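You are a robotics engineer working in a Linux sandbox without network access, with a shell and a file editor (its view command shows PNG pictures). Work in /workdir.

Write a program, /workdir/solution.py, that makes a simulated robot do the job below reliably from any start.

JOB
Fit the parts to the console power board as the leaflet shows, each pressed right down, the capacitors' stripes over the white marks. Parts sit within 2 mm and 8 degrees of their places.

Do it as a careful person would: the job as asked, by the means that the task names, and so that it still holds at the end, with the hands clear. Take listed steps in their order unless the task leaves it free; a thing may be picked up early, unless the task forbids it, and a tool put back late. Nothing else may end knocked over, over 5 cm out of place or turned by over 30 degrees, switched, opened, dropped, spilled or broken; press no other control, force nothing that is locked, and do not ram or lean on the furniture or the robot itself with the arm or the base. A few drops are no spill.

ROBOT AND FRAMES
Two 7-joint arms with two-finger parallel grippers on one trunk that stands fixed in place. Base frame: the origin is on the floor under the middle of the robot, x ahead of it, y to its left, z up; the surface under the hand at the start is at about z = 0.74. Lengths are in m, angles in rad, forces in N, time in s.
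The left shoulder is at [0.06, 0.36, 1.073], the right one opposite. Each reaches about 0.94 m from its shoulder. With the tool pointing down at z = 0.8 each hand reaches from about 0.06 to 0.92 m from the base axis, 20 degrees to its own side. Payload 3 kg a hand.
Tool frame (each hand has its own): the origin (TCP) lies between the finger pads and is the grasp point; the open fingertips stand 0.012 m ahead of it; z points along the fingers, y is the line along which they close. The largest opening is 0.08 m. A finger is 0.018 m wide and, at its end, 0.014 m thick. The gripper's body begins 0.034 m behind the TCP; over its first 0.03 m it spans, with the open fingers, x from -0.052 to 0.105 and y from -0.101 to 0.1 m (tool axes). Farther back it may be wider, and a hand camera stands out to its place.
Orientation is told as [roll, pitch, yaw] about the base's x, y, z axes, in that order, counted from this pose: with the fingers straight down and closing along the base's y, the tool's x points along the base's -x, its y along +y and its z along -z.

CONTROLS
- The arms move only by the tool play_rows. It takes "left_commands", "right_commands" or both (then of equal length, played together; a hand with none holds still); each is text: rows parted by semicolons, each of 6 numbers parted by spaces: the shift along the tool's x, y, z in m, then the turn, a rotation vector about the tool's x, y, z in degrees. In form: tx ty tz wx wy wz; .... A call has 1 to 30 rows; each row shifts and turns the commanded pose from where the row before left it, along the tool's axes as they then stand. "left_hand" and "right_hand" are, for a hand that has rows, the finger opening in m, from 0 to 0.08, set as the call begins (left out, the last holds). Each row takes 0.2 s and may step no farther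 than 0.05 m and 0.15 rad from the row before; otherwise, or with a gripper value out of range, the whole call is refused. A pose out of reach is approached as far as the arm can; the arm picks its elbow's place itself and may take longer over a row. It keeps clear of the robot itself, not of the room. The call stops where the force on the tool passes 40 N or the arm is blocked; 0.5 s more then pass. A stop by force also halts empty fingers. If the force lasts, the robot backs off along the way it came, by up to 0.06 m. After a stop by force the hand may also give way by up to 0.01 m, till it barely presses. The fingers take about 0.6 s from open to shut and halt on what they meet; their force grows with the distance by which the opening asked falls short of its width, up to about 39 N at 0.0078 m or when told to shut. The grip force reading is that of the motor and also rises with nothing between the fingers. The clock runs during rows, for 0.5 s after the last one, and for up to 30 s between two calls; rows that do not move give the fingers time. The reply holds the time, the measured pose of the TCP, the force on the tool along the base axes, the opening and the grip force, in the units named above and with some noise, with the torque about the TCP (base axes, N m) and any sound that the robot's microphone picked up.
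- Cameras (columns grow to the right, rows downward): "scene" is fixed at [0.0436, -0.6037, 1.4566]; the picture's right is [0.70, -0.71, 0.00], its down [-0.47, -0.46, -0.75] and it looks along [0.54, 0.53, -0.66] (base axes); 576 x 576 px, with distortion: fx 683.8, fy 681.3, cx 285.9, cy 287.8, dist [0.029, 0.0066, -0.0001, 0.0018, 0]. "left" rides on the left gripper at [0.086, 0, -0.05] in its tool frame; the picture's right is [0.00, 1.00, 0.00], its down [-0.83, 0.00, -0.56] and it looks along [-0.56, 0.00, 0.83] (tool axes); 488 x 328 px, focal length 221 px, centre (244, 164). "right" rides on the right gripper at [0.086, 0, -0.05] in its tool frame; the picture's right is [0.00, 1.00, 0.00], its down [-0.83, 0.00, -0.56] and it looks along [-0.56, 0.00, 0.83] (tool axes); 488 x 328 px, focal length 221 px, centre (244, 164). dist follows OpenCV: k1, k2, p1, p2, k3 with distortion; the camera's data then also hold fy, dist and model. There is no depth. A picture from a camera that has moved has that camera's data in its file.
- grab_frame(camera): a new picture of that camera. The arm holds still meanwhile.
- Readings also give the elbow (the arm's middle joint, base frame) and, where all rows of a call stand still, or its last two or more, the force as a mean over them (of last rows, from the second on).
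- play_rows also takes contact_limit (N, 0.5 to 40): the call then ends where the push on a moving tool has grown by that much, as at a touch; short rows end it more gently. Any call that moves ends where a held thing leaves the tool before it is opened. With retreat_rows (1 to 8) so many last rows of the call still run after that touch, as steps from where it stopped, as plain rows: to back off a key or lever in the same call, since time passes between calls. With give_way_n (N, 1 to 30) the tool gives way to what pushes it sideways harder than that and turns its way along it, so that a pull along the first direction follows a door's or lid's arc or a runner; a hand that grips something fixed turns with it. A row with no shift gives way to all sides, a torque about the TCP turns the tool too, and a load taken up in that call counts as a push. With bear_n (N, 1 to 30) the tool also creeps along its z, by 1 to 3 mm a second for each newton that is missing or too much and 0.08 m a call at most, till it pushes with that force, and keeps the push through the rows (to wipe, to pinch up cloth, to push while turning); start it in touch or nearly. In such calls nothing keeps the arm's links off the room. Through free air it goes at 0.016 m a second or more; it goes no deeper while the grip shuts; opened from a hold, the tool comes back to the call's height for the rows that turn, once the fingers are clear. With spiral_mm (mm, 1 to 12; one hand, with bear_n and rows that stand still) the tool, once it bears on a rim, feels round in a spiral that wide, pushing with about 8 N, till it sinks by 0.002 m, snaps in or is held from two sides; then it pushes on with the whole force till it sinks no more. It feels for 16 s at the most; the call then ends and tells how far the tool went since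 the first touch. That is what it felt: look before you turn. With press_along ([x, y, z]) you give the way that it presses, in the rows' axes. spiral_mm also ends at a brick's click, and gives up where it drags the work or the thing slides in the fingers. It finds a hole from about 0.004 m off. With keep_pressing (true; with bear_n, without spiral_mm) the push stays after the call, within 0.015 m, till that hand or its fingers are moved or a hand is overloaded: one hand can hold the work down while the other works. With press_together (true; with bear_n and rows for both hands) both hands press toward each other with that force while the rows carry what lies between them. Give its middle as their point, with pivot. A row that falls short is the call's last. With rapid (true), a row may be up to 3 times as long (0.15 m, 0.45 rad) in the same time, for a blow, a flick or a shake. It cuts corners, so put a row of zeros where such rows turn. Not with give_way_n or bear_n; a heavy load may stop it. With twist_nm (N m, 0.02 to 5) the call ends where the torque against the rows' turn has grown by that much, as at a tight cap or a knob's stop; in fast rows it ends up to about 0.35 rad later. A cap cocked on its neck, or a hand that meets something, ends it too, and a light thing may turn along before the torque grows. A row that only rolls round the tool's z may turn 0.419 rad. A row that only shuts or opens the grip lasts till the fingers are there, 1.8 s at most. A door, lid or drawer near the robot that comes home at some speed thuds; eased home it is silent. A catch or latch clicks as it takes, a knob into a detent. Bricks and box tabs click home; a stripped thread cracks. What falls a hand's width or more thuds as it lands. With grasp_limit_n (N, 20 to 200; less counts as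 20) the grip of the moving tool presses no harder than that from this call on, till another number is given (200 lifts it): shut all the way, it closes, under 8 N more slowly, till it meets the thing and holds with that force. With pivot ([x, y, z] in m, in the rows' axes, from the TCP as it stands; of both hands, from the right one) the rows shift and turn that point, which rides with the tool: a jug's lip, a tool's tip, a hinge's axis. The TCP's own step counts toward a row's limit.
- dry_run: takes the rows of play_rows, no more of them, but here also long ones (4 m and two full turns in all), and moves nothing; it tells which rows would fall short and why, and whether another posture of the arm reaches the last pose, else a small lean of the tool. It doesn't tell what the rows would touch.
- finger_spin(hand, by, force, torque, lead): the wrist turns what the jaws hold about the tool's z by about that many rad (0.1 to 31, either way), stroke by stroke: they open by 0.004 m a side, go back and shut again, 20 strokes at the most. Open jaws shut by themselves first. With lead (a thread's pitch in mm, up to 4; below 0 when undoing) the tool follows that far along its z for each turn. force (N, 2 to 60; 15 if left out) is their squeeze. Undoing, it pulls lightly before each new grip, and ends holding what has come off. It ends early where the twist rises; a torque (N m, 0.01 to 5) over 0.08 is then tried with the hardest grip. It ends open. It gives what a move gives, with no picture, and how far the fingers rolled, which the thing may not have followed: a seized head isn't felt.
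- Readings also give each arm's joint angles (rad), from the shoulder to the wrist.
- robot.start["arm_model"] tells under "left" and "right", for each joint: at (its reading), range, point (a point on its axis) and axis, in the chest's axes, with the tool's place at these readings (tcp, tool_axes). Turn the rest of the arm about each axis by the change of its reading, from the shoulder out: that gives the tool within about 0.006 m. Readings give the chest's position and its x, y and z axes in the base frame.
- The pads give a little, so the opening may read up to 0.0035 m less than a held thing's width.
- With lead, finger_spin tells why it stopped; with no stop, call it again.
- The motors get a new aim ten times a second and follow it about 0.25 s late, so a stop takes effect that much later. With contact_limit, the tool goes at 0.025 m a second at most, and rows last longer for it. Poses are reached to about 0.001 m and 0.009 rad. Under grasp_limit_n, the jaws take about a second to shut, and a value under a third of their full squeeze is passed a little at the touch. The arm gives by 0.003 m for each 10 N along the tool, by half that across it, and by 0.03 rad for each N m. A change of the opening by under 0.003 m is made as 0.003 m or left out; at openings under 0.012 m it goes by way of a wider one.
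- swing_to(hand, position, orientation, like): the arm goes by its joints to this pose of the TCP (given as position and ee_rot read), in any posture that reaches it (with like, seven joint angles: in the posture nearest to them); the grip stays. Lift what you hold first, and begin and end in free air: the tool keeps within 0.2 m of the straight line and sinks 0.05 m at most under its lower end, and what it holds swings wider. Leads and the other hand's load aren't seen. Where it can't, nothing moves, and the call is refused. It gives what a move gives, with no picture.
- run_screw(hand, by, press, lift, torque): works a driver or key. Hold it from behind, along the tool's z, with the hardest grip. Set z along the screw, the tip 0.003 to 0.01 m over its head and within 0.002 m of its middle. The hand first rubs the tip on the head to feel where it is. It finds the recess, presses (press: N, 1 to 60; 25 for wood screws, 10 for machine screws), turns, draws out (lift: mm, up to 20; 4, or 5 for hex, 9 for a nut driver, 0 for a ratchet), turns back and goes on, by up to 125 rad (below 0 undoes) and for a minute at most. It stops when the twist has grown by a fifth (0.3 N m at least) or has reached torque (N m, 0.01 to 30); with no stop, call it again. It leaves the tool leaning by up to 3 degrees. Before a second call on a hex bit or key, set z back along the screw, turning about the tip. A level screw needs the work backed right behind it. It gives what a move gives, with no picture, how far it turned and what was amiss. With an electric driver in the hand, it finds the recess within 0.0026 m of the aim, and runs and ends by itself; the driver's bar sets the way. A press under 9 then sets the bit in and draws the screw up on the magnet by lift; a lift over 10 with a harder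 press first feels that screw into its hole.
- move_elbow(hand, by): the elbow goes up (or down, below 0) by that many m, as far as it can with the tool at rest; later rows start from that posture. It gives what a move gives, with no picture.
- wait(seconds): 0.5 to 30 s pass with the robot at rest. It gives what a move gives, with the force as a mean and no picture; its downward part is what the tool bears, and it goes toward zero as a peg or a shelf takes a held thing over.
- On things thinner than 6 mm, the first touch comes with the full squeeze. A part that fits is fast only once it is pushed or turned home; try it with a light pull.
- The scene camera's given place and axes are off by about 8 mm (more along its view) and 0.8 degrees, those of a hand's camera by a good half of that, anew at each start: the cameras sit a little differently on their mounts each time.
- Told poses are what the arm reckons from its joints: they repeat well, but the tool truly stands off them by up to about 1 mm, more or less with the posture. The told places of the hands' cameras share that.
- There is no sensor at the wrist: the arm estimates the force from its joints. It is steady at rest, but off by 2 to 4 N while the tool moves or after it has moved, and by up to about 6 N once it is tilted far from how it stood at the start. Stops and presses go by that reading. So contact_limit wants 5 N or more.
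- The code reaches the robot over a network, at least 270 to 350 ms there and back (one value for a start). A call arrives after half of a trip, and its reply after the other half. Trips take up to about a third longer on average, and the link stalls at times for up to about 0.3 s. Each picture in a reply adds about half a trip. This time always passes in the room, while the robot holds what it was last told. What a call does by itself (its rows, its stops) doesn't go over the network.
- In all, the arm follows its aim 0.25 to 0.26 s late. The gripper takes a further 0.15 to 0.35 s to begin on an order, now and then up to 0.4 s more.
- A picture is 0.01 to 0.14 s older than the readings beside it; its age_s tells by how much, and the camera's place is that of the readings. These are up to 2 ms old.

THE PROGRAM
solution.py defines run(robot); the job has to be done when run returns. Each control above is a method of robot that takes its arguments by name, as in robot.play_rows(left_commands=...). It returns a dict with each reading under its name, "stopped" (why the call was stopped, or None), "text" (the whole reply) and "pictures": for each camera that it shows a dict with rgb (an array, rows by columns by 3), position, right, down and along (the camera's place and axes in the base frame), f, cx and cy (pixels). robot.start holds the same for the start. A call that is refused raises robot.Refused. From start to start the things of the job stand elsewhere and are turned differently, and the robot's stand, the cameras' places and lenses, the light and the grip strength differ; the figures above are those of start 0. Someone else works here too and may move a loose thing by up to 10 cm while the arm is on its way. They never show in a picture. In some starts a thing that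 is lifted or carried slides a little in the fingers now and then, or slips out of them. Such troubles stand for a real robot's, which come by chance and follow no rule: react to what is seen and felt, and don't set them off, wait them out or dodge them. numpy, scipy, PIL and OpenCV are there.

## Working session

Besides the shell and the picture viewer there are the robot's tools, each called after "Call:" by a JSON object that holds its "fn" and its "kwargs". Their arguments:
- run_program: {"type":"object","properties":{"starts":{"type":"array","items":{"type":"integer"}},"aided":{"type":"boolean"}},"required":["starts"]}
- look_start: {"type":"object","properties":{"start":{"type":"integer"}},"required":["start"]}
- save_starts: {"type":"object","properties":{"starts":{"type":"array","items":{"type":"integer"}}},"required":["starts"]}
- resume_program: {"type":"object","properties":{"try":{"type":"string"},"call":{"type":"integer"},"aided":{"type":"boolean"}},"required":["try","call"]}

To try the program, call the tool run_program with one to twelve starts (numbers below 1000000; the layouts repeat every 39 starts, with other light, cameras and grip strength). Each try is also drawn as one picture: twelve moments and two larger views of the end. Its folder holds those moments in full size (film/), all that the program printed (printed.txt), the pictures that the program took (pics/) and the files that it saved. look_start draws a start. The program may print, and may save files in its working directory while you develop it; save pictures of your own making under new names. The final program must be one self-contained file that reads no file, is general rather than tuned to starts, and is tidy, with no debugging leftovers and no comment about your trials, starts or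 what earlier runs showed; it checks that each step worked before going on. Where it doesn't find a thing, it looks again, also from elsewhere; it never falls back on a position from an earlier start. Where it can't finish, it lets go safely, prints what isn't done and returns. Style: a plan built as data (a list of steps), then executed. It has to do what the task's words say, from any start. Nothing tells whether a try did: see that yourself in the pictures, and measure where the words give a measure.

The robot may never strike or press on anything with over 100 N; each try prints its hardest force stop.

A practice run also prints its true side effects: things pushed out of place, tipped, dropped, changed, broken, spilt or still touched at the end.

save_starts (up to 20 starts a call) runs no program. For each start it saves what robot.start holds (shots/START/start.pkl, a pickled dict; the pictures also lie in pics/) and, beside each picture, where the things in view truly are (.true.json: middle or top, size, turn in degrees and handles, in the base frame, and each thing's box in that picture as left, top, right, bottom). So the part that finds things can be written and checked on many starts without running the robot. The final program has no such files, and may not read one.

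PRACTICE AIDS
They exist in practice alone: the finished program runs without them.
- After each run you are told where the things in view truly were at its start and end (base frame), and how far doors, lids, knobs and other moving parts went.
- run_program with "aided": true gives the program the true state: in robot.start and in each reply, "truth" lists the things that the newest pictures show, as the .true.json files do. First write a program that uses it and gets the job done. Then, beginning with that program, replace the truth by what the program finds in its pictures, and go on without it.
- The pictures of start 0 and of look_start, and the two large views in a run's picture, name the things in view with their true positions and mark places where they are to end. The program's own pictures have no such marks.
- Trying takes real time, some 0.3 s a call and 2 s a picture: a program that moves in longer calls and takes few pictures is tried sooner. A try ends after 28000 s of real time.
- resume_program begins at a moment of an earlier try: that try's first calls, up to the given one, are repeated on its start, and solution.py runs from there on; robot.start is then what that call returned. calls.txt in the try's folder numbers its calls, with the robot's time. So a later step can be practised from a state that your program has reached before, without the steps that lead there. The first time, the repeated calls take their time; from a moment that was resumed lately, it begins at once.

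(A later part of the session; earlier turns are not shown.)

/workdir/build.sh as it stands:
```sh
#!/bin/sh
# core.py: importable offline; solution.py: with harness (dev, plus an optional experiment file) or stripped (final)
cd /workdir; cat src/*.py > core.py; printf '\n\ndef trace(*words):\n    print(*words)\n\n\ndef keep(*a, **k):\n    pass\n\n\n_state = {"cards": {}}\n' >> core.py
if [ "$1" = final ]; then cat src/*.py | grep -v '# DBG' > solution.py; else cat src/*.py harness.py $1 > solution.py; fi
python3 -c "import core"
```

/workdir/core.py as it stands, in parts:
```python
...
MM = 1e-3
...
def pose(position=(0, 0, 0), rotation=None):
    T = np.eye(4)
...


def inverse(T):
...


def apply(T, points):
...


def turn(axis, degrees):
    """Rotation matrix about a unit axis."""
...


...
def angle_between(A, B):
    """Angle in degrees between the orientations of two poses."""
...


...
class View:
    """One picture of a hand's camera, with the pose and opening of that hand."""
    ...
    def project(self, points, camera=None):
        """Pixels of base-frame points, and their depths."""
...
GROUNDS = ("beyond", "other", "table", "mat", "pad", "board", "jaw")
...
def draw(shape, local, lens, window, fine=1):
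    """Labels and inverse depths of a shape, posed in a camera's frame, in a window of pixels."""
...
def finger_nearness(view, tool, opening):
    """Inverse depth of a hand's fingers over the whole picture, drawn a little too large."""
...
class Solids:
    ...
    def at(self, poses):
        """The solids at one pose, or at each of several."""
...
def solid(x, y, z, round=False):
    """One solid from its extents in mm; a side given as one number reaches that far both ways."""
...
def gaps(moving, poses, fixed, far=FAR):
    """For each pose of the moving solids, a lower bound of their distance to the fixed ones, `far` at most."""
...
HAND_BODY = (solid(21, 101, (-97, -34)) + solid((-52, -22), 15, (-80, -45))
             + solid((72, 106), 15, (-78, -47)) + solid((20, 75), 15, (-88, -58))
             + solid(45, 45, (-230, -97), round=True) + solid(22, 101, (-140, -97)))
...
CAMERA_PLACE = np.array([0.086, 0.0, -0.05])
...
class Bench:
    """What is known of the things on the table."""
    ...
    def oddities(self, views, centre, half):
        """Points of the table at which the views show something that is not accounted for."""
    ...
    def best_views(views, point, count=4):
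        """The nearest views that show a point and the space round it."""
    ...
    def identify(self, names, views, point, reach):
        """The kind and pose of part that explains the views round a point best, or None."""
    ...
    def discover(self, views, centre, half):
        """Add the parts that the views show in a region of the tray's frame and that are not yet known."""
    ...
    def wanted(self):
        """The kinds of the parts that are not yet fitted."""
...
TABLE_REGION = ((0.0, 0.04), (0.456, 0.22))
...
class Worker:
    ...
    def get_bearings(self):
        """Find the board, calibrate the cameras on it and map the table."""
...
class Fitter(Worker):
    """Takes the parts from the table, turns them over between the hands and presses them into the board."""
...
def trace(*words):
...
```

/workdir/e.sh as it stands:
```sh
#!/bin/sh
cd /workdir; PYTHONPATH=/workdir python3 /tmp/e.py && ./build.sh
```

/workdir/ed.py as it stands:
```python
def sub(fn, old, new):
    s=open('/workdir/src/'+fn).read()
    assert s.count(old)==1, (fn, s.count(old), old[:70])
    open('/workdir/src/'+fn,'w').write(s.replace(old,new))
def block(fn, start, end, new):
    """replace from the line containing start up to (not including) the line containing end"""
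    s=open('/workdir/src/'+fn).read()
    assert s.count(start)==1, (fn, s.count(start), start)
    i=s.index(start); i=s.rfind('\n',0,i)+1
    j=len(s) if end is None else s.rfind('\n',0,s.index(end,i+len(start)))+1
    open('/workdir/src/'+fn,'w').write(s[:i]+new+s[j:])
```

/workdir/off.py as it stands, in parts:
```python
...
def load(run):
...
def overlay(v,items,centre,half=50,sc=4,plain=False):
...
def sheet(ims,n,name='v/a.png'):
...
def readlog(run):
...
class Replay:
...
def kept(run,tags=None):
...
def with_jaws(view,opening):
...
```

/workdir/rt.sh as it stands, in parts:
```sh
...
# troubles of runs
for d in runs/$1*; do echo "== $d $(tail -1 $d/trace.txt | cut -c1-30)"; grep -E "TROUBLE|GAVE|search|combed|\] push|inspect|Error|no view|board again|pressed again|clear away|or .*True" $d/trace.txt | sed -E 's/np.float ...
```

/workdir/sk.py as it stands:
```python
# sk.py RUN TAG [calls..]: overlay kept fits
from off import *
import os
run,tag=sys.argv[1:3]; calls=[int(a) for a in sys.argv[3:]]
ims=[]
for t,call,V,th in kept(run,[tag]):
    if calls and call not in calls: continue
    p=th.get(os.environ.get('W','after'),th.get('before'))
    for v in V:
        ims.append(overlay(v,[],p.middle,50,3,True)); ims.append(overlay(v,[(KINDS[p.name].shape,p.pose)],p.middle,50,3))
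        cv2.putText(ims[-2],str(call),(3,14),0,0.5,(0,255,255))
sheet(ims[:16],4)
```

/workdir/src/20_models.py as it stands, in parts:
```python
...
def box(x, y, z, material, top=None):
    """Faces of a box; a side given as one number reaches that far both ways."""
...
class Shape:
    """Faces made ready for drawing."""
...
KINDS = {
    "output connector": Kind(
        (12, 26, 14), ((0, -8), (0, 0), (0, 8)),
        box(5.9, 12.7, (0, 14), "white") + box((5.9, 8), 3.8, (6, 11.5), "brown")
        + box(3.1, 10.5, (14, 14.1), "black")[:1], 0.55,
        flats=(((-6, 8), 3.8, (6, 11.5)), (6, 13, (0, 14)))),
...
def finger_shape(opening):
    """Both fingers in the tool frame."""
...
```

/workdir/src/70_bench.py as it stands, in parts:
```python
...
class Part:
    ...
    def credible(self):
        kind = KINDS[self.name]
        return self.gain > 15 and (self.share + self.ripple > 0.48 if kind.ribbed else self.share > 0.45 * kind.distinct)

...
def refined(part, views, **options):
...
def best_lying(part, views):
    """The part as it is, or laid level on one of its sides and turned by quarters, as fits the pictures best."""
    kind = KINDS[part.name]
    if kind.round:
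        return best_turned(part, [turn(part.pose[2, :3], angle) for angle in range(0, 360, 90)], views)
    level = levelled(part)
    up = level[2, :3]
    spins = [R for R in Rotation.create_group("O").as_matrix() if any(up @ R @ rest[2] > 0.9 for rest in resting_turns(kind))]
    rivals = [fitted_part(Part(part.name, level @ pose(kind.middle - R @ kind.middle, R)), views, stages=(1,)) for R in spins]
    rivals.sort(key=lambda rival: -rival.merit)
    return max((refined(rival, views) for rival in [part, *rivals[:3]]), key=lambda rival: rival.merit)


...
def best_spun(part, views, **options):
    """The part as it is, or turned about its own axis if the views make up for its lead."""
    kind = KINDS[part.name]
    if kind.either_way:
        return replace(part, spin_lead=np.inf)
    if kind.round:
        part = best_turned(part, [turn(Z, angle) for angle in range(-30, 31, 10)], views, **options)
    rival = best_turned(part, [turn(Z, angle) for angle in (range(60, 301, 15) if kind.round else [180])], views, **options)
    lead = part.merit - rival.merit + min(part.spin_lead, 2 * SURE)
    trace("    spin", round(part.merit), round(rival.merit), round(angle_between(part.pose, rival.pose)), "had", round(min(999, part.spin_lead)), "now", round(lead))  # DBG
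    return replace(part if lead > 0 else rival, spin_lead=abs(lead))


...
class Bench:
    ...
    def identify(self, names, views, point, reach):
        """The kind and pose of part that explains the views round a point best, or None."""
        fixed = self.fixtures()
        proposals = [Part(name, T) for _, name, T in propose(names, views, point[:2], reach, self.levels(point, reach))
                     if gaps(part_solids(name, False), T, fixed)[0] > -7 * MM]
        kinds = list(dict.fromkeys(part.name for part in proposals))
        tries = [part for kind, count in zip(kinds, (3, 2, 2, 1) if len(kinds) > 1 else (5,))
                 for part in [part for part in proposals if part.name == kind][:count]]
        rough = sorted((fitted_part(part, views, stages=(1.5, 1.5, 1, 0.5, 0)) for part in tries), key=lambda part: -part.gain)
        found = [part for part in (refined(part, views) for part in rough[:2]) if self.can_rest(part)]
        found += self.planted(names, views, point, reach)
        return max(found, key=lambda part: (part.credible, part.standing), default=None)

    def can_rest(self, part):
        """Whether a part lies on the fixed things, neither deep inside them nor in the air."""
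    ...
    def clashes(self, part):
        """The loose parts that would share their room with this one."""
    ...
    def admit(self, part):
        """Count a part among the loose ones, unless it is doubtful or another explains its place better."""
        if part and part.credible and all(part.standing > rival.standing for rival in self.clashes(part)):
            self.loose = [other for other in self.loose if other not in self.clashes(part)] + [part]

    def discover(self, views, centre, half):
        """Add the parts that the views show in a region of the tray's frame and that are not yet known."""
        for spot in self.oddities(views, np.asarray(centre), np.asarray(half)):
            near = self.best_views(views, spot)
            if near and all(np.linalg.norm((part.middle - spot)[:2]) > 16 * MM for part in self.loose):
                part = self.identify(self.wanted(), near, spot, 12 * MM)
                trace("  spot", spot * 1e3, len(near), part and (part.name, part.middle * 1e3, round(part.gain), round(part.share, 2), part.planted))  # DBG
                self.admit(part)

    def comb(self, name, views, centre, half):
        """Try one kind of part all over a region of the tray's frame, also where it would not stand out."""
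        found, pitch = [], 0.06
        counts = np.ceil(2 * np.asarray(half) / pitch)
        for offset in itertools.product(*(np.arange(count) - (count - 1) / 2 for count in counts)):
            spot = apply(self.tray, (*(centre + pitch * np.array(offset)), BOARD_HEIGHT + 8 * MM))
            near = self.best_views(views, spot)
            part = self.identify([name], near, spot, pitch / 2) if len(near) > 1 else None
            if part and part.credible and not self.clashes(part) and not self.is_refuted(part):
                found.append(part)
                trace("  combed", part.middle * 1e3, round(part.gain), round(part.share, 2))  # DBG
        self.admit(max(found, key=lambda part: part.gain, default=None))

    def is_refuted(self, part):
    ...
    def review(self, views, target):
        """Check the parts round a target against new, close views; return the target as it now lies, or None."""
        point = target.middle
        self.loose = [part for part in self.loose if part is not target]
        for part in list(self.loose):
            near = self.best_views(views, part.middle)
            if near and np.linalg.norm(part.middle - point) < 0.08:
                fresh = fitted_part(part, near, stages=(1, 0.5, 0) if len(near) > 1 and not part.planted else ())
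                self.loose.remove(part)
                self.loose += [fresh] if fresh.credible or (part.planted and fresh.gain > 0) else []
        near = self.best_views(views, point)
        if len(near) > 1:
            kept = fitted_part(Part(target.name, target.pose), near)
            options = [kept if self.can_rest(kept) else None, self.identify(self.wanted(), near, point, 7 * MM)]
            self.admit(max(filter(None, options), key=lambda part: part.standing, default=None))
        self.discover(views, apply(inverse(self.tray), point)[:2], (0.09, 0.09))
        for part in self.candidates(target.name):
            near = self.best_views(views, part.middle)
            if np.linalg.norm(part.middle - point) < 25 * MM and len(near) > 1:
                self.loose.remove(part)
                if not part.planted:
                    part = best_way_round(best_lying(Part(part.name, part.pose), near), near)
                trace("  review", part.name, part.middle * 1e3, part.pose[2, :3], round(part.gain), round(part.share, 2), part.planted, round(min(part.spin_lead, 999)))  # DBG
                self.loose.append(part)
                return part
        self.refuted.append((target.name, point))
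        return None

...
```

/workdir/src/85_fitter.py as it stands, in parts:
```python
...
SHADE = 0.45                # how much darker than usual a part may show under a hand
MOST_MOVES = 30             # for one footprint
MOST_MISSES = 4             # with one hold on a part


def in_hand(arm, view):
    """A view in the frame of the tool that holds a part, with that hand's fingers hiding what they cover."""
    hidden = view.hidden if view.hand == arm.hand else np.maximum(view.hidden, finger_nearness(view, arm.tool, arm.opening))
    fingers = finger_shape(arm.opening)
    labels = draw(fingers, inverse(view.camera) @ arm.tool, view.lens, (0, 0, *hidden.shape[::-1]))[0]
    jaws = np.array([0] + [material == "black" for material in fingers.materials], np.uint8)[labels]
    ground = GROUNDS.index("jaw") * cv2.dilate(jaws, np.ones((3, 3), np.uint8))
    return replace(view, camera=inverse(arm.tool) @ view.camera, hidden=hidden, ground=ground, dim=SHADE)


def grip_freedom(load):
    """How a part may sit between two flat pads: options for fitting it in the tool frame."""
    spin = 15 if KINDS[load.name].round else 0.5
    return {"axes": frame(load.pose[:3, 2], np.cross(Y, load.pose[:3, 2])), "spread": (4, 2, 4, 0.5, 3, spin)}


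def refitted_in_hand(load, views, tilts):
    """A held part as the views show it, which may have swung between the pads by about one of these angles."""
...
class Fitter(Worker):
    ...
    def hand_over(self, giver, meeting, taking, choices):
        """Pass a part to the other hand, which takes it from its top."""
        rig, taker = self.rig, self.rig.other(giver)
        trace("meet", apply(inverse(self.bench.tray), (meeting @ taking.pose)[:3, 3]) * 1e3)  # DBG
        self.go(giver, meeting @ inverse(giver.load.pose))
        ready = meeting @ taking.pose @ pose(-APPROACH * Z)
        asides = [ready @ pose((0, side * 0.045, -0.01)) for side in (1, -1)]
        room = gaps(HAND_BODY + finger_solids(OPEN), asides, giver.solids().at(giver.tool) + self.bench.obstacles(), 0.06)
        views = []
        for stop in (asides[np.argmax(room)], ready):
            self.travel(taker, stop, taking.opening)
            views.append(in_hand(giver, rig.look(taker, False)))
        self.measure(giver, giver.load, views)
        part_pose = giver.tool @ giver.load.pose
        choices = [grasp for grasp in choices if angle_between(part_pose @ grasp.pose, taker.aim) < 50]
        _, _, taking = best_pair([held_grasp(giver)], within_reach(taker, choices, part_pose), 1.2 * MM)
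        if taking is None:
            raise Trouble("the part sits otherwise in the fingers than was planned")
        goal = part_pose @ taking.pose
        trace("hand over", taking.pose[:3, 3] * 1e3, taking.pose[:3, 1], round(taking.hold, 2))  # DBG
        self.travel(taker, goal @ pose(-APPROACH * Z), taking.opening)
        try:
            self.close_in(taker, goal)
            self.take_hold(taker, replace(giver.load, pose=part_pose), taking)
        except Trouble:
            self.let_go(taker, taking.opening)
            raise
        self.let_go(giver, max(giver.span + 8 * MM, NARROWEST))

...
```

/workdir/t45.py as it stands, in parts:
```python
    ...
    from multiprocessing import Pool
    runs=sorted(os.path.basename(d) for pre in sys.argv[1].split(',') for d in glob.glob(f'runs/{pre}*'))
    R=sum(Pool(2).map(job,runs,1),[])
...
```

```bash
cd /workdir && export OMP_NUM_THREADS=1 OPENBLAS_NUM_THREADS=1; cat > t55.py <<'E'
# t55.py RUN x y z name ...: replay get_bearings, show best views of a point and what identify makes of it
from off import *
core.trace=lambda *a:0
def job(a):
    run,pt=a[0],np.array([float(x) for x in a[1:4]])
    R=Replay(run,False); F=Fitter(R); got={}
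    d=Bench.discover
    Bench.discover=lambda self,views,c,h: got.update(V=views)
    F.get_bearings(); Bench.discover=d
    B,V=F.bench,got['V']
    spots=B.oddities(V,np.array(TABLE_REGION[0]),np.array(TABLE_REGION[1]))
    s=min(spots,key=lambda s:np.linalg.norm(s-pt))
    near=B.best_views(V,pt); p=B.identify(B.wanted(),near,pt,0.012); q=B.identify(B.wanted(),B.best_views(V,s),s,0.012)
    txt=f'{run} nearest spot {(s-pt)*1e3} views {len(near)} '+' / '.join(f'{p.name} {(p.middle-pt)*1e3} g{p.gain:.0f} sh{p.share:.2f} pl{p.planted}' for p in (p,q) if p)
    ims=[]
    for v in (near+near)[:3]: ims+=[overlay(v,[],pt,33,3,True),overlay(v,[(KINDS[p.name].shape,p.pose)] if p else [],pt,33,3)]
    return txt,ims
if __name__=='__main__':
    from multiprocessing import Pool
    A=sys.argv[1:]; R=Pool(2).map(job,[A[i:i+4] for i in range(0,len(A),4)],1)
    for t,_ in R: print(t)
    sheet(sum((i for _,i in R),[]),6)
E
python t55.py 019_start14 0.651 -0.253 0.756 019_start19 0.415 0.23 0.763 019_start37 0.59 0.305 0.748 019_start7 0.754 -0.177 0.756; cp v/a.png v/b.png; python sk.py 019_start19 measure 567; python - <<'E'
import cv2,numpy as np
a,b=cv2.imread('/workdir/v/a.png'),cv2.imread('/workdir/v/b.png')
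cv2.imwrite('/workdir/v/a.png',np.vstack([b,a[:,:b.shape[1]]]))
E
```

```text
019_start14 nearest spot [0.12 6.75 0.09] views 4 small capacitor [ 2.93  1.82 -0.55] g108 sh0.21 plFalse / small capacitor [ 2.05 12.68 -1.92] g56 sh0.12 plFalse
019_start19 nearest spot [ 1.92  0.17 -6.99] views 3 output connector [ 10.82 -14.     1.46] g125 sh0.31 plFalse / large capacitor [ 17.83 -11.57  -4.21] g322 sh0.33 plFalse
019_start37 nearest spot [-3.64 -3.42  8.02] views 3 small capacitor [-4.06 -0.79 -0.1 ] g157 sh0.32 plFalse / bridge rectifier [ -7.68 -10.07   5.78] g43 sh0.12 plFalse
019_start7 nearest spot [0.43 7.29 0.09] views 4 small capacitor [ 1.13  5.99 -4.42] g48 sh0.09 plFalse
```

View /workdir/v/a.png

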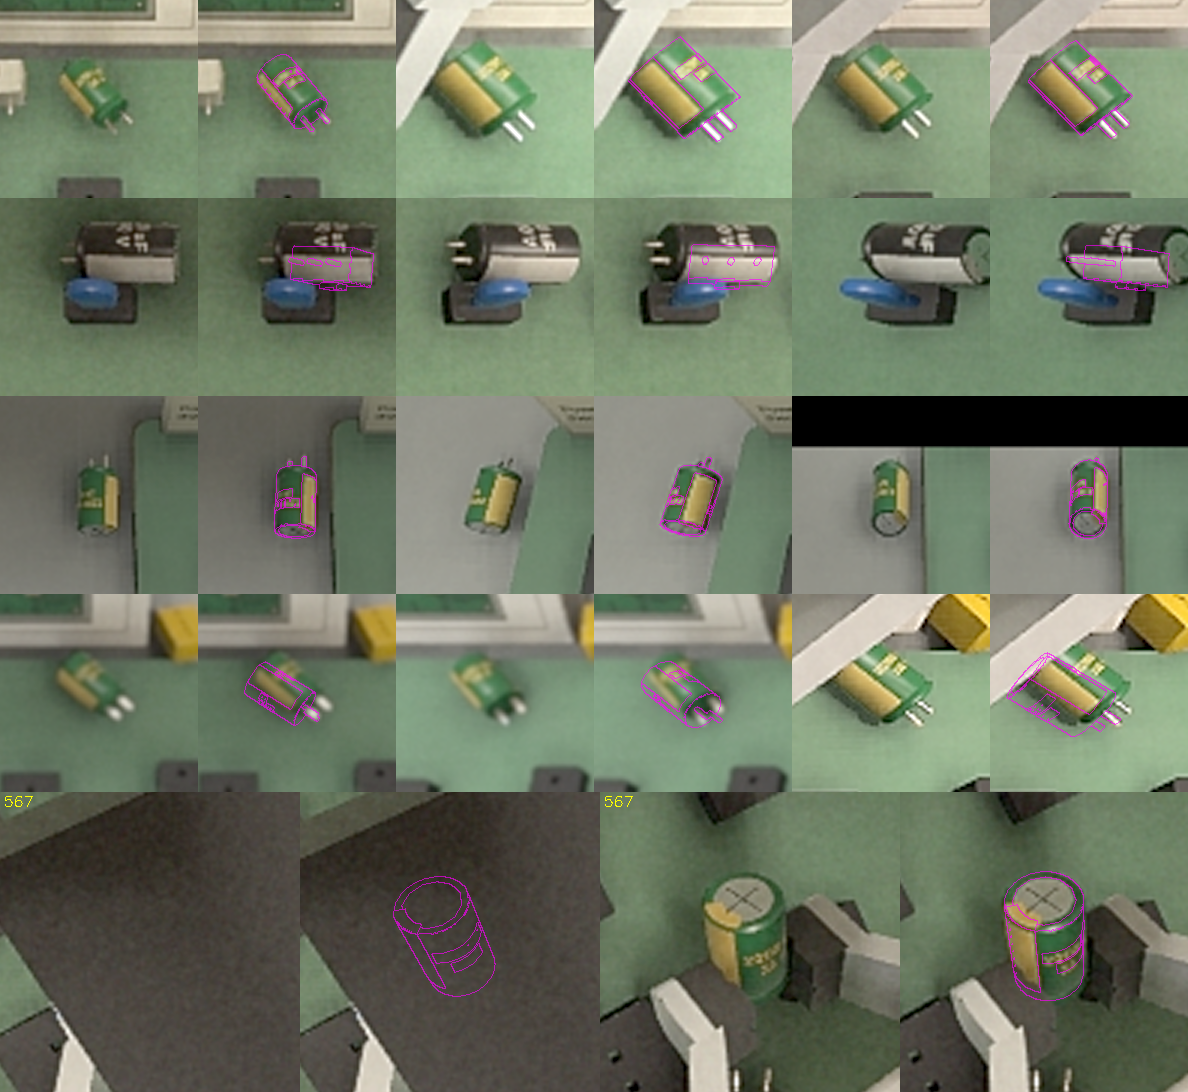

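```bash
cd /workdir && cat src/60_solids.py | sed -n 1,98p
```

```text
# --------------------------------------------------------------------------------- clearances

FAR = 30 * MM


@dataclass
class Solids:
    """Boxes, and cylinders about their own z axis, for checking clearances."""
    centres: np.ndarray
    axes: np.ndarray
    halves: np.ndarray
    round: np.ndarray

    def __add__(self, other):
        return Solids(*(np.concatenate(pair) for pair in zip(vars(self).values(), vars(other).values())))

    def __getitem__(self, index):
        return Solids(*(column[index] for column in vars(self).values()))

    def at(self, poses):
        """The solids at one pose, or at each of several."""
        poses = np.reshape(poses, (-1, 1, 4, 4))
        centres = (poses[..., :3, :3] @ self.centres[..., None])[..., 0] + poses[..., :3, 3]
        return Solids(centres.reshape(-1, 3), (poses[..., :3, :3] @ self.axes).reshape(-1, 3, 3),
                      np.tile(self.halves, (len(poses), 1)), np.tile(self.round, len(poses)))

    def extent(self, direction):
        """The least and the greatest reach of all the solids along a direction."""
        middles, spans = self.centres @ direction, self.reach(np.reshape(direction, (1, 3)))[:, 0]
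        return np.min(middles - spans), np.max(middles + spans)

    def reach(self, directions):
        """How far each solid reaches from its centre along each of its directions."""
        spans = np.abs(directions @ self.axes) * self.halves[:, None]
        return np.where(self.round[:, None], np.hypot(spans[..., 0], spans[..., 1]) + spans[..., 2], spans.sum(-1))


def solid(x, y, z, round=False):
    """One solid from its extents in mm; a side given as one number reaches that far both ways."""
    ends = np.array([(-side, side) if np.isscalar(side) else side for side in (x, y, z)]) * MM
    return Solids(ends.mean(1)[None], np.eye(3)[None], np.diff(ends).T / 2, np.array([round]))


NOTHING = solid(0, 0, 0)[:0]


def gaps(moving, poses, fixed, far=FAR):
    """For each pose of the moving solids, a lower bound of their distance to the fixed ones, `far` at most."""
    placed = moving.at(poses)
    if not len(placed.round):
        return np.zeros(0)
    spans = placed.reach(np.eye(3))
    low, high = (placed.centres - spans).min(0) - far, (placed.centres + spans).max(0) + far
    fixed = fixed[np.all(np.abs(fixed.centres - (low + high) / 2) < fixed.reach(np.eye(3)) + (high - low) / 2, 1)]
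    result = np.full(len(placed.round), far)
    apart = np.abs(placed.centres[:, None] - fixed.centres)
    apart -= spans[:, None] + fixed.reach(np.eye(3))
    first, second = np.nonzero(apart.max(-1) < far)
    for start in range(0, len(first), 4000):
        a, b = placed[first[start:start + 4000]], fixed[second[start:start + 4000]]
        offset = (b.centres - a.centres)[:, None]
        own, other = a.axes.transpose(0, 2, 1), b.axes.transpose(0, 2, 1)
        radial = [offset - np.sum(offset * axes[:, 2:], -1, keepdims=True) * axes[:, 2:] for axes in (own, other)]
        directions = np.concatenate([own, other, *radial, np.cross(own[:, :, None], other[:, None]).reshape(-1, 9, 3)], 1)
        length = np.linalg.norm(directions, axis=-1)
        spaces = np.abs(np.sum(directions * offset, -1)) - a.reach(directions) - b.reach(directions)
        spaces = np.where(length > 1e-4, spaces / np.maximum(length, 1e-4), -1)
        np.minimum.at(result, first[start:start + 4000], spaces.max(1))
    return result.reshape(-1, len(moving.round)).min(1)


HAND_BODY = (solid(21, 101, (-97, -34)) + solid((-52, -22), 15, (-80, -45))
             + solid((72, 106), 15, (-78, -47)) + solid((20, 75), 15, (-88, -58))
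             + solid(45, 45, (-230, -97), round=True) + solid(22, 101, (-140, -97)))


@cache
def finger_solids(opening, narrowest=None, spare=0.0):
    """The room that the fingers take at one opening, or on their way to a narrower one; `spare` widens them."""
    outer, inner = opening / MM / 2, (opening if narrowest is None else narrowest) / MM / 2
    fingers = NOTHING
    for side in (1, -1):
        for half, start, end, z in ((8.8, 0, 14.4, (-6, 12)), (9.5, 0, 20.3, (-16, -6)), (10.5, 6, 26, (-34, -16))):
            fingers += solid(half + spare / MM, sorted((side * (inner + start), side * (outer + end))), z)
    return fingers


@cache
def part_solids(name, with_pins=True):
    kind = KINDS[name]
    body = solid(kind.size[0] / 2, kind.size[1] / 2, (0, kind.size[2]), kind.round)
    bounds = np.abs(body.centres) + body.halves + 1e-6
    for flat in (solid(*sides) for sides in kind.flats):
        if np.any(np.abs(flat.centres) + flat.halves > bounds):
            body += flat
    (x0, y0), (x1, y1) = np.min(kind.pins, 0) - 0.8, np.max(kind.pins, 0) + 0.8
    return body + solid((x0, x1), (y0, y1), (-PIN_LENGTH, 0)) if with_pins else body
```

```bash
cd /workdir && export OMP_NUM_THREADS=1 OPENBLAS_NUM_THREADS=1; df -h /tmp | tail -1; mkdir -p /tmp/gb; cat > gb.py <<'E'
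# cache of the bench and views of get_bearings, with truth
from off import *
import glob,os
def build(run):
    f=f'/tmp/gb/{run}.pkl'
    if os.path.exists(f): return
    core.trace=lambda *a:0
    R=Replay(run,False); F=Fitter(R); got={}
    d=Bench.discover
    Bench.discover=lambda self,views,c,h: got.update(V=views)
    F.get_bearings(); Bench.discover=d
    D={}
    for n,a,r in R.log[:R.i+1]:
        for t in r.get('truth',[]):
            if t['name'] in KINDS and not any(k[0]==t['name'] and np.linalg.norm(np.subtract(k[1],t['centre']))<.012 for k in D): D[t['name'],tuple(t['centre'])]=t
    V=[{**vars(v),'colours':v.colours.astype(np.float16),'hidden':v.hidden.astype(np.float16)} for v in got['V']]
    pickle.dump((vars(F.bench),V,list(D.values())),open(f,'wb'))
def get(run):
    b,V,T=pickle.load(open(f'/tmp/gb/{run}.pkl','rb'))
    B=Bench(b['board']); vars(B).update(b)
    return B,[View(**{**d,'colours':d['colours'].astype(np.float32),'hidden':d['hidden'].astype(np.float32)}) for d in V],T
def runs(pres): return sorted(os.path.basename(d) for pre in pres.split(',') for d in glob.glob(f'runs/{pre}*'))
def mid(p):
    cs=KINDS[p.name].shape.corners; return apply(p.pose,(cs.min(0)+cs.max(0))/2)
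if __name__=='__main__':
    from multiprocessing import Pool
    Pool(2).map(build,runs(sys.argv[1]),1)
E
python gb.py 019,015; cat > t56.py <<'E'
# discover on cached views vs truth
from gb import *
core.trace=lambda *a:0
def job(run):
    B,V,T=get(run); t0=time.process_time()
    if 'JIT' in os.environ:
        rng=np.random.default_rng(int(os.environ['JIT'])); odd=B.oddities
        B.oddities=lambda *a: (lambda s: s+rng.uniform(-.004,.004,s.shape)*(1,1,0))(odd(*a))
    B.discover(V,*TABLE_REGION)
    out=[]
    for t in T:
        e=min([np.linalg.norm(mid(p)-t['centre']) for p in B.loose if p.name==t['name']]+[1])
        if e>.008: out.append(f"{t['name']} {t['centre']} "+('MISS' if e>.02 else f'off {e*1e3:.0f}'))
    out+=[f'FALSE {p.name} {p.middle*1e3} sh {p.share:.2f}' for p in B.loose if not any(p.name==t['name'] and np.linalg.norm(mid(p)-t['centre'])<.02 for t in T)]
    return run,time.process_time()-t0,out
if __name__=='__main__':
    from multiprocessing import Pool
    R=Pool(2).map(job,runs(sys.argv[1]),1)
    print('cpu',np.mean([r[1] for r in R]).round(1))
    for r in R:
        if r[2]: print(r[0],*r[2],sep='; ')
E
python t56.py 019,015
```

```text
/dev/vda        252G  4.5G   77G   6% /
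cpu 18.2
015_start2; FALSE bridge rectifier [676.08 236.89 749.54] sh 0.07
019_start14; small capacitor [0.651, -0.253, 0.756] off 16
019_start19; disc varistor [0.415, 0.23, 0.763] MISS
019_start7; small capacitor [0.754, -0.177, 0.756] MISS
```

```bash
cd /workdir && export OMP_NUM_THREADS=1 OPENBLAS_NUM_THREADS=1; cat > /tmp/e.py <<'E'
from ed import *
sub('50_search.py','''    if kind.either_way:
        on_side = on_side[::2]
''','''    if kind.round:
        on_side += [R @ turn(Z, 45) for R in on_side]
    if kind.either_way:
        on_side = on_side[::2]
''')
sub('70_bench.py','''        """The kind and pose of part that explains the views round a point best, or None."""''',
'''        """The kinds and poses of parts that explain the views round a point, the best first."""''')
sub('70_bench.py','''        found = [part for part in (refined(part, views) for part in rough[:2]) if self.can_rest(part)]
        found += self.planted(names, views, point, reach)
        return max(found, key=lambda part: (part.credible, part.standing), default=None)''',
'''        lying = [part for part in (refined(part, views) for part in rough[:2]) if part.credible and self.can_rest(part)]
        planted = [part for part in self.planted(names, views, point, reach) if part.credible]
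        return sorted(sorted(lying, key=lambda part: part.gain)[-1:] + planted, key=lambda part: -part.standing)''')
sub('70_bench.py','''        if part and part.credible and all(''','''        if part.credible and all(''')
sub('70_bench.py','''                part = self.identify(self.wanted(), near, spot, 12 * MM)
                trace("  spot", spot * 1e3, len(near), part and (part.name, part.middle * 1e3, round(part.gain), round(part.share, 2), part.planted))  # DBG
                self.admit(part)
''','''                for part in self.identify(self.wanted(), near, spot, 12 * MM):
                    trace("  spot", spot * 1e3, len(near), part.name, part.middle * 1e3, round(part.gain), round(part.share, 2), part.planted)  # DBG
                    self.admit(part)
''')
sub('70_bench.py','''            part = self.identify([name], near, spot, pitch / 2) if len(near) > 1 else None
            if part and part.credible and not self.clashes(part) and not self.is_refuted(part):
                found.append(part)
                trace("  combed", part.middle * 1e3, round(part.gain), round(part.share, 2))  # DBG
        self.admit(max(found, key=lambda part: part.gain, default=None))
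''','''            found += self.identify([name], near, spot, pitch / 2) if len(near) > 1 else []
        found = [part for part in found if not self.clashes(part) and not self.is_refuted(part)]
        trace("  combed", [(part.middle * 1e3, round(part.gain), round(part.share, 2)) for part in found])  # DBG
        if found:
            self.admit(max(found, key=lambda part: part.gain))
''')
sub('70_bench.py','''            options = [kept if self.can_rest(kept) else None, self.identify(self.wanted(), near, point, 7 * MM)]
            self.admit(max(filter(None, options), key=lambda part: part.standing, default=None))
''','''            for part in [kept] * int(self.can_rest(kept)) + self.identify(self.wanted(), near, point, 7 * MM):
                self.admit(part)
''')
E
./e.sh; python t56.py 019,015; JIT=1 python t56.py 019,015
```

```text
cpu 18.6
015_start2; FALSE bridge rectifier [676.08 236.89 749.54] sh 0.07
cpu 19.0
015_start2; FALSE bridge rectifier [675.97 236.69 749.47] sh 0.08
015_start5; transistor heat sink [0.314, 0.164, 0.756] off 8
019_start19; large capacitor [0.433, 0.222, 0.759] MISS; FALSE mains connector [429.25 217.81 768.51] sh 0.22
```

```bash
cd /workdir && export OMP_NUM_THREADS=1 OPENBLAS_NUM_THREADS=1; cat > /tmp/e.py <<'E'
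from ed import *
block('85_fitter.py','def in_hand','def grip_freedom','''def in_hand(arm, view):
    """A view in the frame of the tool that holds a part, with that hand hiding what it covers."""
    view = replace(view, camera=inverse(arm.tool) @ view.camera, dim=SHADE)
    fingers, window = finger_shape(arm.opening), (0, 0, *view.hidden.shape[::-1])
    labels = draw(fingers, inverse(view.camera), view.lens, window)[0]
    jaws = np.array([0] + [material == "black" for material in fingers.materials], np.uint8)[labels]
    view.ground = GROUNDS.index("jaw") * cv2.dilate(jaws, np.ones((3, 3), np.uint8))
    if view.hand != arm.hand:
        palm = draw(PALM_SHAPE, inverse(view.camera), view.lens, window)[1]
        view.hidden = np.max([view.hidden, palm, finger_nearness(view, np.eye(4), arm.opening)], 0)
    return view


''')
sub('85_fitter.py','''MOST_MISSES = 4             # with one hold on a part
''','''MOST_MISSES = 4             # with one hold on a part
PALM_SHAPE = Shape(box(21, 101, (-140, -34), "other"))
''')
sub('85_fitter.py','''        views = []
        for stop in (asides[np.argmax(room)], ready):
''','''        sights = [[pose(point) for point in np.linspace(apply(T, CAMERA_PLACE), meeting[:3, 3], 12)] for T in asides]
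        sights = [gaps(solid(1, 1, 1), line, HAND_BODY.at(giver.tool), 0.012).min() for line in sights]
        views = []
        for stop in (asides[np.argmax(np.minimum(room, 0.02) + 0.5 * np.array(sights) + 0.1 * room)], ready):
''')
E
./e.sh; cat > t57.py <<'E'
# has_slid on kept records, with jaws
from gb import *
core.trace=lambda *a:0
def job(run):
    out=[]; log=readlog(run)
    for tag,c,V,th in kept(run,['slide']):
        load=th['before']; v=V[0]; row=[run,c,load.name]
        for own in (v,with_jaws(v,v.opening)):
            part=refitted_in_hand(load,[own],(0,))
            before,after=(own.project(apply(T,KINDS[load.name].shape.corners))[0] for T in (load.pose,part.pose))
            row.append((np.linalg.norm(np.mean(after-before,0)),angle_between(part.pose,load.pose),part.share/KINDS[load.name].distinct,part.gain,part.credible,part.ripple))
        out.append(row)
    return out
if __name__=='__main__':
    from multiprocessing import Pool
    R=sum(Pool(2).map(job,runs(sys.argv[1]),1),[])
    np.set_printoptions(precision=1)
    for name in KINDS:
        S=np.array([r[4] for r in R if r[2]==name])
        print(f'{name[:14]:14s} n={len(S)} shift',np.percentile(S[:,0],[50,90]),'angle',np.percentile(S[:,1],[50,90]),'share/d',np.percentile(S[:,2],[10,50]),'gain',np.percentile(S[:,3],[10,50]),'ripple',np.percentile(S[:,5],[10,50]))
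    for r in R:
        f=[m[0]>5.5 or m[1]>7 or not m[4] for m in r[3:]]
        if any(f): print(r[:3],f,np.array(r[3],float),np.array(r[4],float))
E
python t57.py 019; python t51.py 019 | grep -E " (old|new) " | cut -c1-150
```

```text
output connect n=12 shift [0.8 1.5] angle [0.7 1.3] share/d [0.8 1. ] gain [141.4 162.6] ripple [0.4 0.4]
mains connecto n=15 shift [1.4 3.5] angle [1.  3.8] share/d [1.2 2.1] gain [137.4 252.5] ripple [0.3 0.4]
film capacitor n=12 shift [1.1 1.8] angle [1.3 1.8] share/d [1.2 1.3] gain [234.7 241. ] ripple [0.1 0.2]
disc varistor  n=12 shift [2. 3.] angle [0.4 0.6] share/d [0.8 0.9] gain [32.4 35.3] ripple [0.4 0.4]
bridge rectifi n=12 shift [1.5 2.5] angle [0.2 0.4] share/d [4.4 4.8] gain [ 60.1 127.3] ripple [0.3 0.4]
copper choke   n=12 shift [1.8 3. ] angle [1.9 2.2] share/d [1.  1.1] gain [243.4 256.2] ripple [0.4 0.5]
transformer    n=12 shift [0.8 1.1] angle [2.3 3.2] share/d [1.  1.1] gain [547.  589.1] ripple [0.3 0.3]
small capacito n=42 shift [1.5 2.6] angle [1.7 5.2] share/d [1.7 2. ] gain [133.3 159.9] ripple [0.5 0.5]
transistor hea n=11 shift [0.8 1.4] angle [0.4 1.7] share/d [0.6 0.7] gain [214.  261.3] ripple [0.3 0.3]
large capacito n=23 shift [1.5 2.8] angle [3.  4.3] share/d [1.6 2. ] gain [245.3 317.3] ripple [0.5 0.6]
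['019_start17', 187, 'mains connector'] [np.True_, np.True_] [  6.    2.1   1.4 188.8   1.    0.4] [  6.1   1.8   1.9 228.    1.    0.4]
['019_start17', 862, 'large capacitor'] [np.True_, np.True_] [  1.5  14.6   1.2 198.5   1.    0.6] [  1.5  14.1   1.5 232.4   1.    0.6]
['019_start17', 877, 'large capacitor'] [np.True_, np.True_] [  5.8   5.2   1.2 193.8   1.    0.5] [  5.9   5.5   1.2 191.8   1.    0.6]
['019_start18', 186, 'mains connector'] [np.True_, np.True_] [ 1.8 10.7  0.1 17.   0.   0.4] [ 1.3  9.7  0.6 63.8  1.   0.4]
['019_start27', 185, 'mains connector'] [True, False] [  3.9   5.8  -0.1 -10.3   0.    0.3] [ 2.2  5.2  0.8 89.7  1.   0.3]
['019_start37', 423, 'small capacitor'] [np.True_, np.True_] [ 1.4 10.5  1.  83.7  1.   0.6] [  3.   14.9   1.4 115.4   1.    0.6]
['019_start37', 437, 'small capacitor'] [np.True_, np.True_] [  1.8   7.2   1.6 131.3   1.    0.6] [  1.8   7.1   1.9 155.4   1.    0.6]
['019_start7', 475, 'small capacitor'] [np.True_, np.True_] [ 2.8  9.4  0.2 14.5  0.   0.4] [ 2.8 11.5  0.2 18.3  0.   0.5]
output connect n=15 old mean [-2.4  0.2  0.5 -0.1] sd [1.2 0.8 2.  0.9] max [3.7 1.8 3.7 1.9] share/d 0.80 min 0.67
output connect n=15 new mean [-2.4  0.2  0.5  0. ] sd [1.2 0.9 2.  0.9] max [3.6 2.  3.7 1.9] share/d 0.80 min 0.58
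mains connecto n=19 old mean [-2.7  0.8 -1.   3. ] sd [2.2 1.8 5.1 7. ] max [ 6.8  5.6 14.2 20.2] share/d 1.50 min 1.03
mains connecto n=19 new mean [-2.1  0.  -0.  -0.8] sd [1.9 0.7 3.9 3.5] max [ 4.8  1.6 13.5 11.6] share/d 1.36 min -0.12
film capacitor n=10 old mean [-2.9  0.1  0.2  1.1] sd [0.8 0.7 0.5 0.9] max [4.2 1.3 1.  2.3] share/d 1.06 min 0.94
film capacitor n=10 new mean [-3.   0.1  0.2  0.9] sd [0.8 0.7 0.5 0.8] max [4.2 1.3 1.  2.2] share/d 1.06 min 0.93
copper choke   n=12 old mean [-3.8  0.1  0.1  0.1] sd [0.5 0.5 0.7 0.6] max [4.5 1.2 1.4 1.3] share/d 1.02 min 0.81
copper choke   n=12 new mean [-3.8  0.1  0.1  0. ] sd [0.5 0.5 0.6 0.6] max [4.5 1.3 1.3 1.3] share/d 1.02 min 0.76
transformer    n=1 old mean [-3.8 -0.6 -2.1 -0.6] sd [0. 0. 0. 0.] max [3.8 0.6 2.1 0.6] share/d 1.10 min 1.10
transformer    n=1 new mean [-3.8 -0.6 -2.  -0.8] sd [0. 0. 0. 0.] max [3.8 0.6 2.  0.8] share/d 1.12 min 1.12
small capacito n=39 old mean [-1.6  0.3  0.5  5. ] sd [ 2.   1.   2.5 19.4] max [ 5.1  3.3 10.3 85.2] share/d 1.86 min -1.08
small capacito n=39 new mean [-1.5  0.1  0.6 -0.8] sd [ 1.9  0.9  2.7 11.4] max [ 4.3  3.   8.9 47.3] share/d 1.75 min -1.00
transistor hea n=11 old mean [-3.  -0.1  1.1  1.2] sd [2.1 0.5 0.3 1. ] max [4.5 1.2 1.6 3.2] share/d 0.71 min 0.60
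transistor hea n=11 new mean [-3.  -0.1  1.2  1.2] sd [2.1 0.5 0.4 1. ] max [4.5 1.2 1.7 3. ] share/d 0.71 min 0.53
large capacito n=22 old mean [-0.8  0.  -0.8  0.1] sd [1.8 0.7 1.5 1.5] max [2.9 1.3 4.1 2.5] share/d 1.52 min 1.20
large capacito n=22 new mean [-0.7  0.  -0.8  0.1] sd [1.8 0.7 1.5 1.4] max [2.8 1.6 4.2 2.6] share/d 1.68 min 1.18
```

```bash
cd /workdir && cat > /tmp/e.py <<'E'
from ed import *
sub('70_bench.py','self.share + self.ripple > 0.48','self.share + self.ripple > 0.45')
E
./e.sh; sed -i 's/|or \.\*True"/|\\]   or .*True"/' rt.sh; cat rt.sh; python -m pyflakes solution.py 2>/dev/null | head; export OMP_NUM_THREADS=1 OPENBLAS_NUM_THREADS=1; timeout 500 python mock.py 3 "drop=0.0,seed=1" 2>&1 | tail -5
```

```text
#!/bin/sh
# troubles of runs
for d in runs/$1*; do echo "== $d $(tail -1 $d/trace.txt | cut -c1-30)"; grep -E "TROUBLE|GAVE|search|combed|\] push|inspect|Error|no view|board again|pressed again|clear away|\]   or .*True" $d/trace.txt | sed -E 's/np.float64//g; s/array//g; s/ [0-9]+s cpu[0-9]*//; s/([0-9])\.[0-9]{3,}/\1/g; s/  +/ /g' | cut -c1-${2:-100} | uniq -f1 | head -${3:-25}; done
3 fitted 13 calls 702 time 1230 cpu 287 MB 249 {}
```

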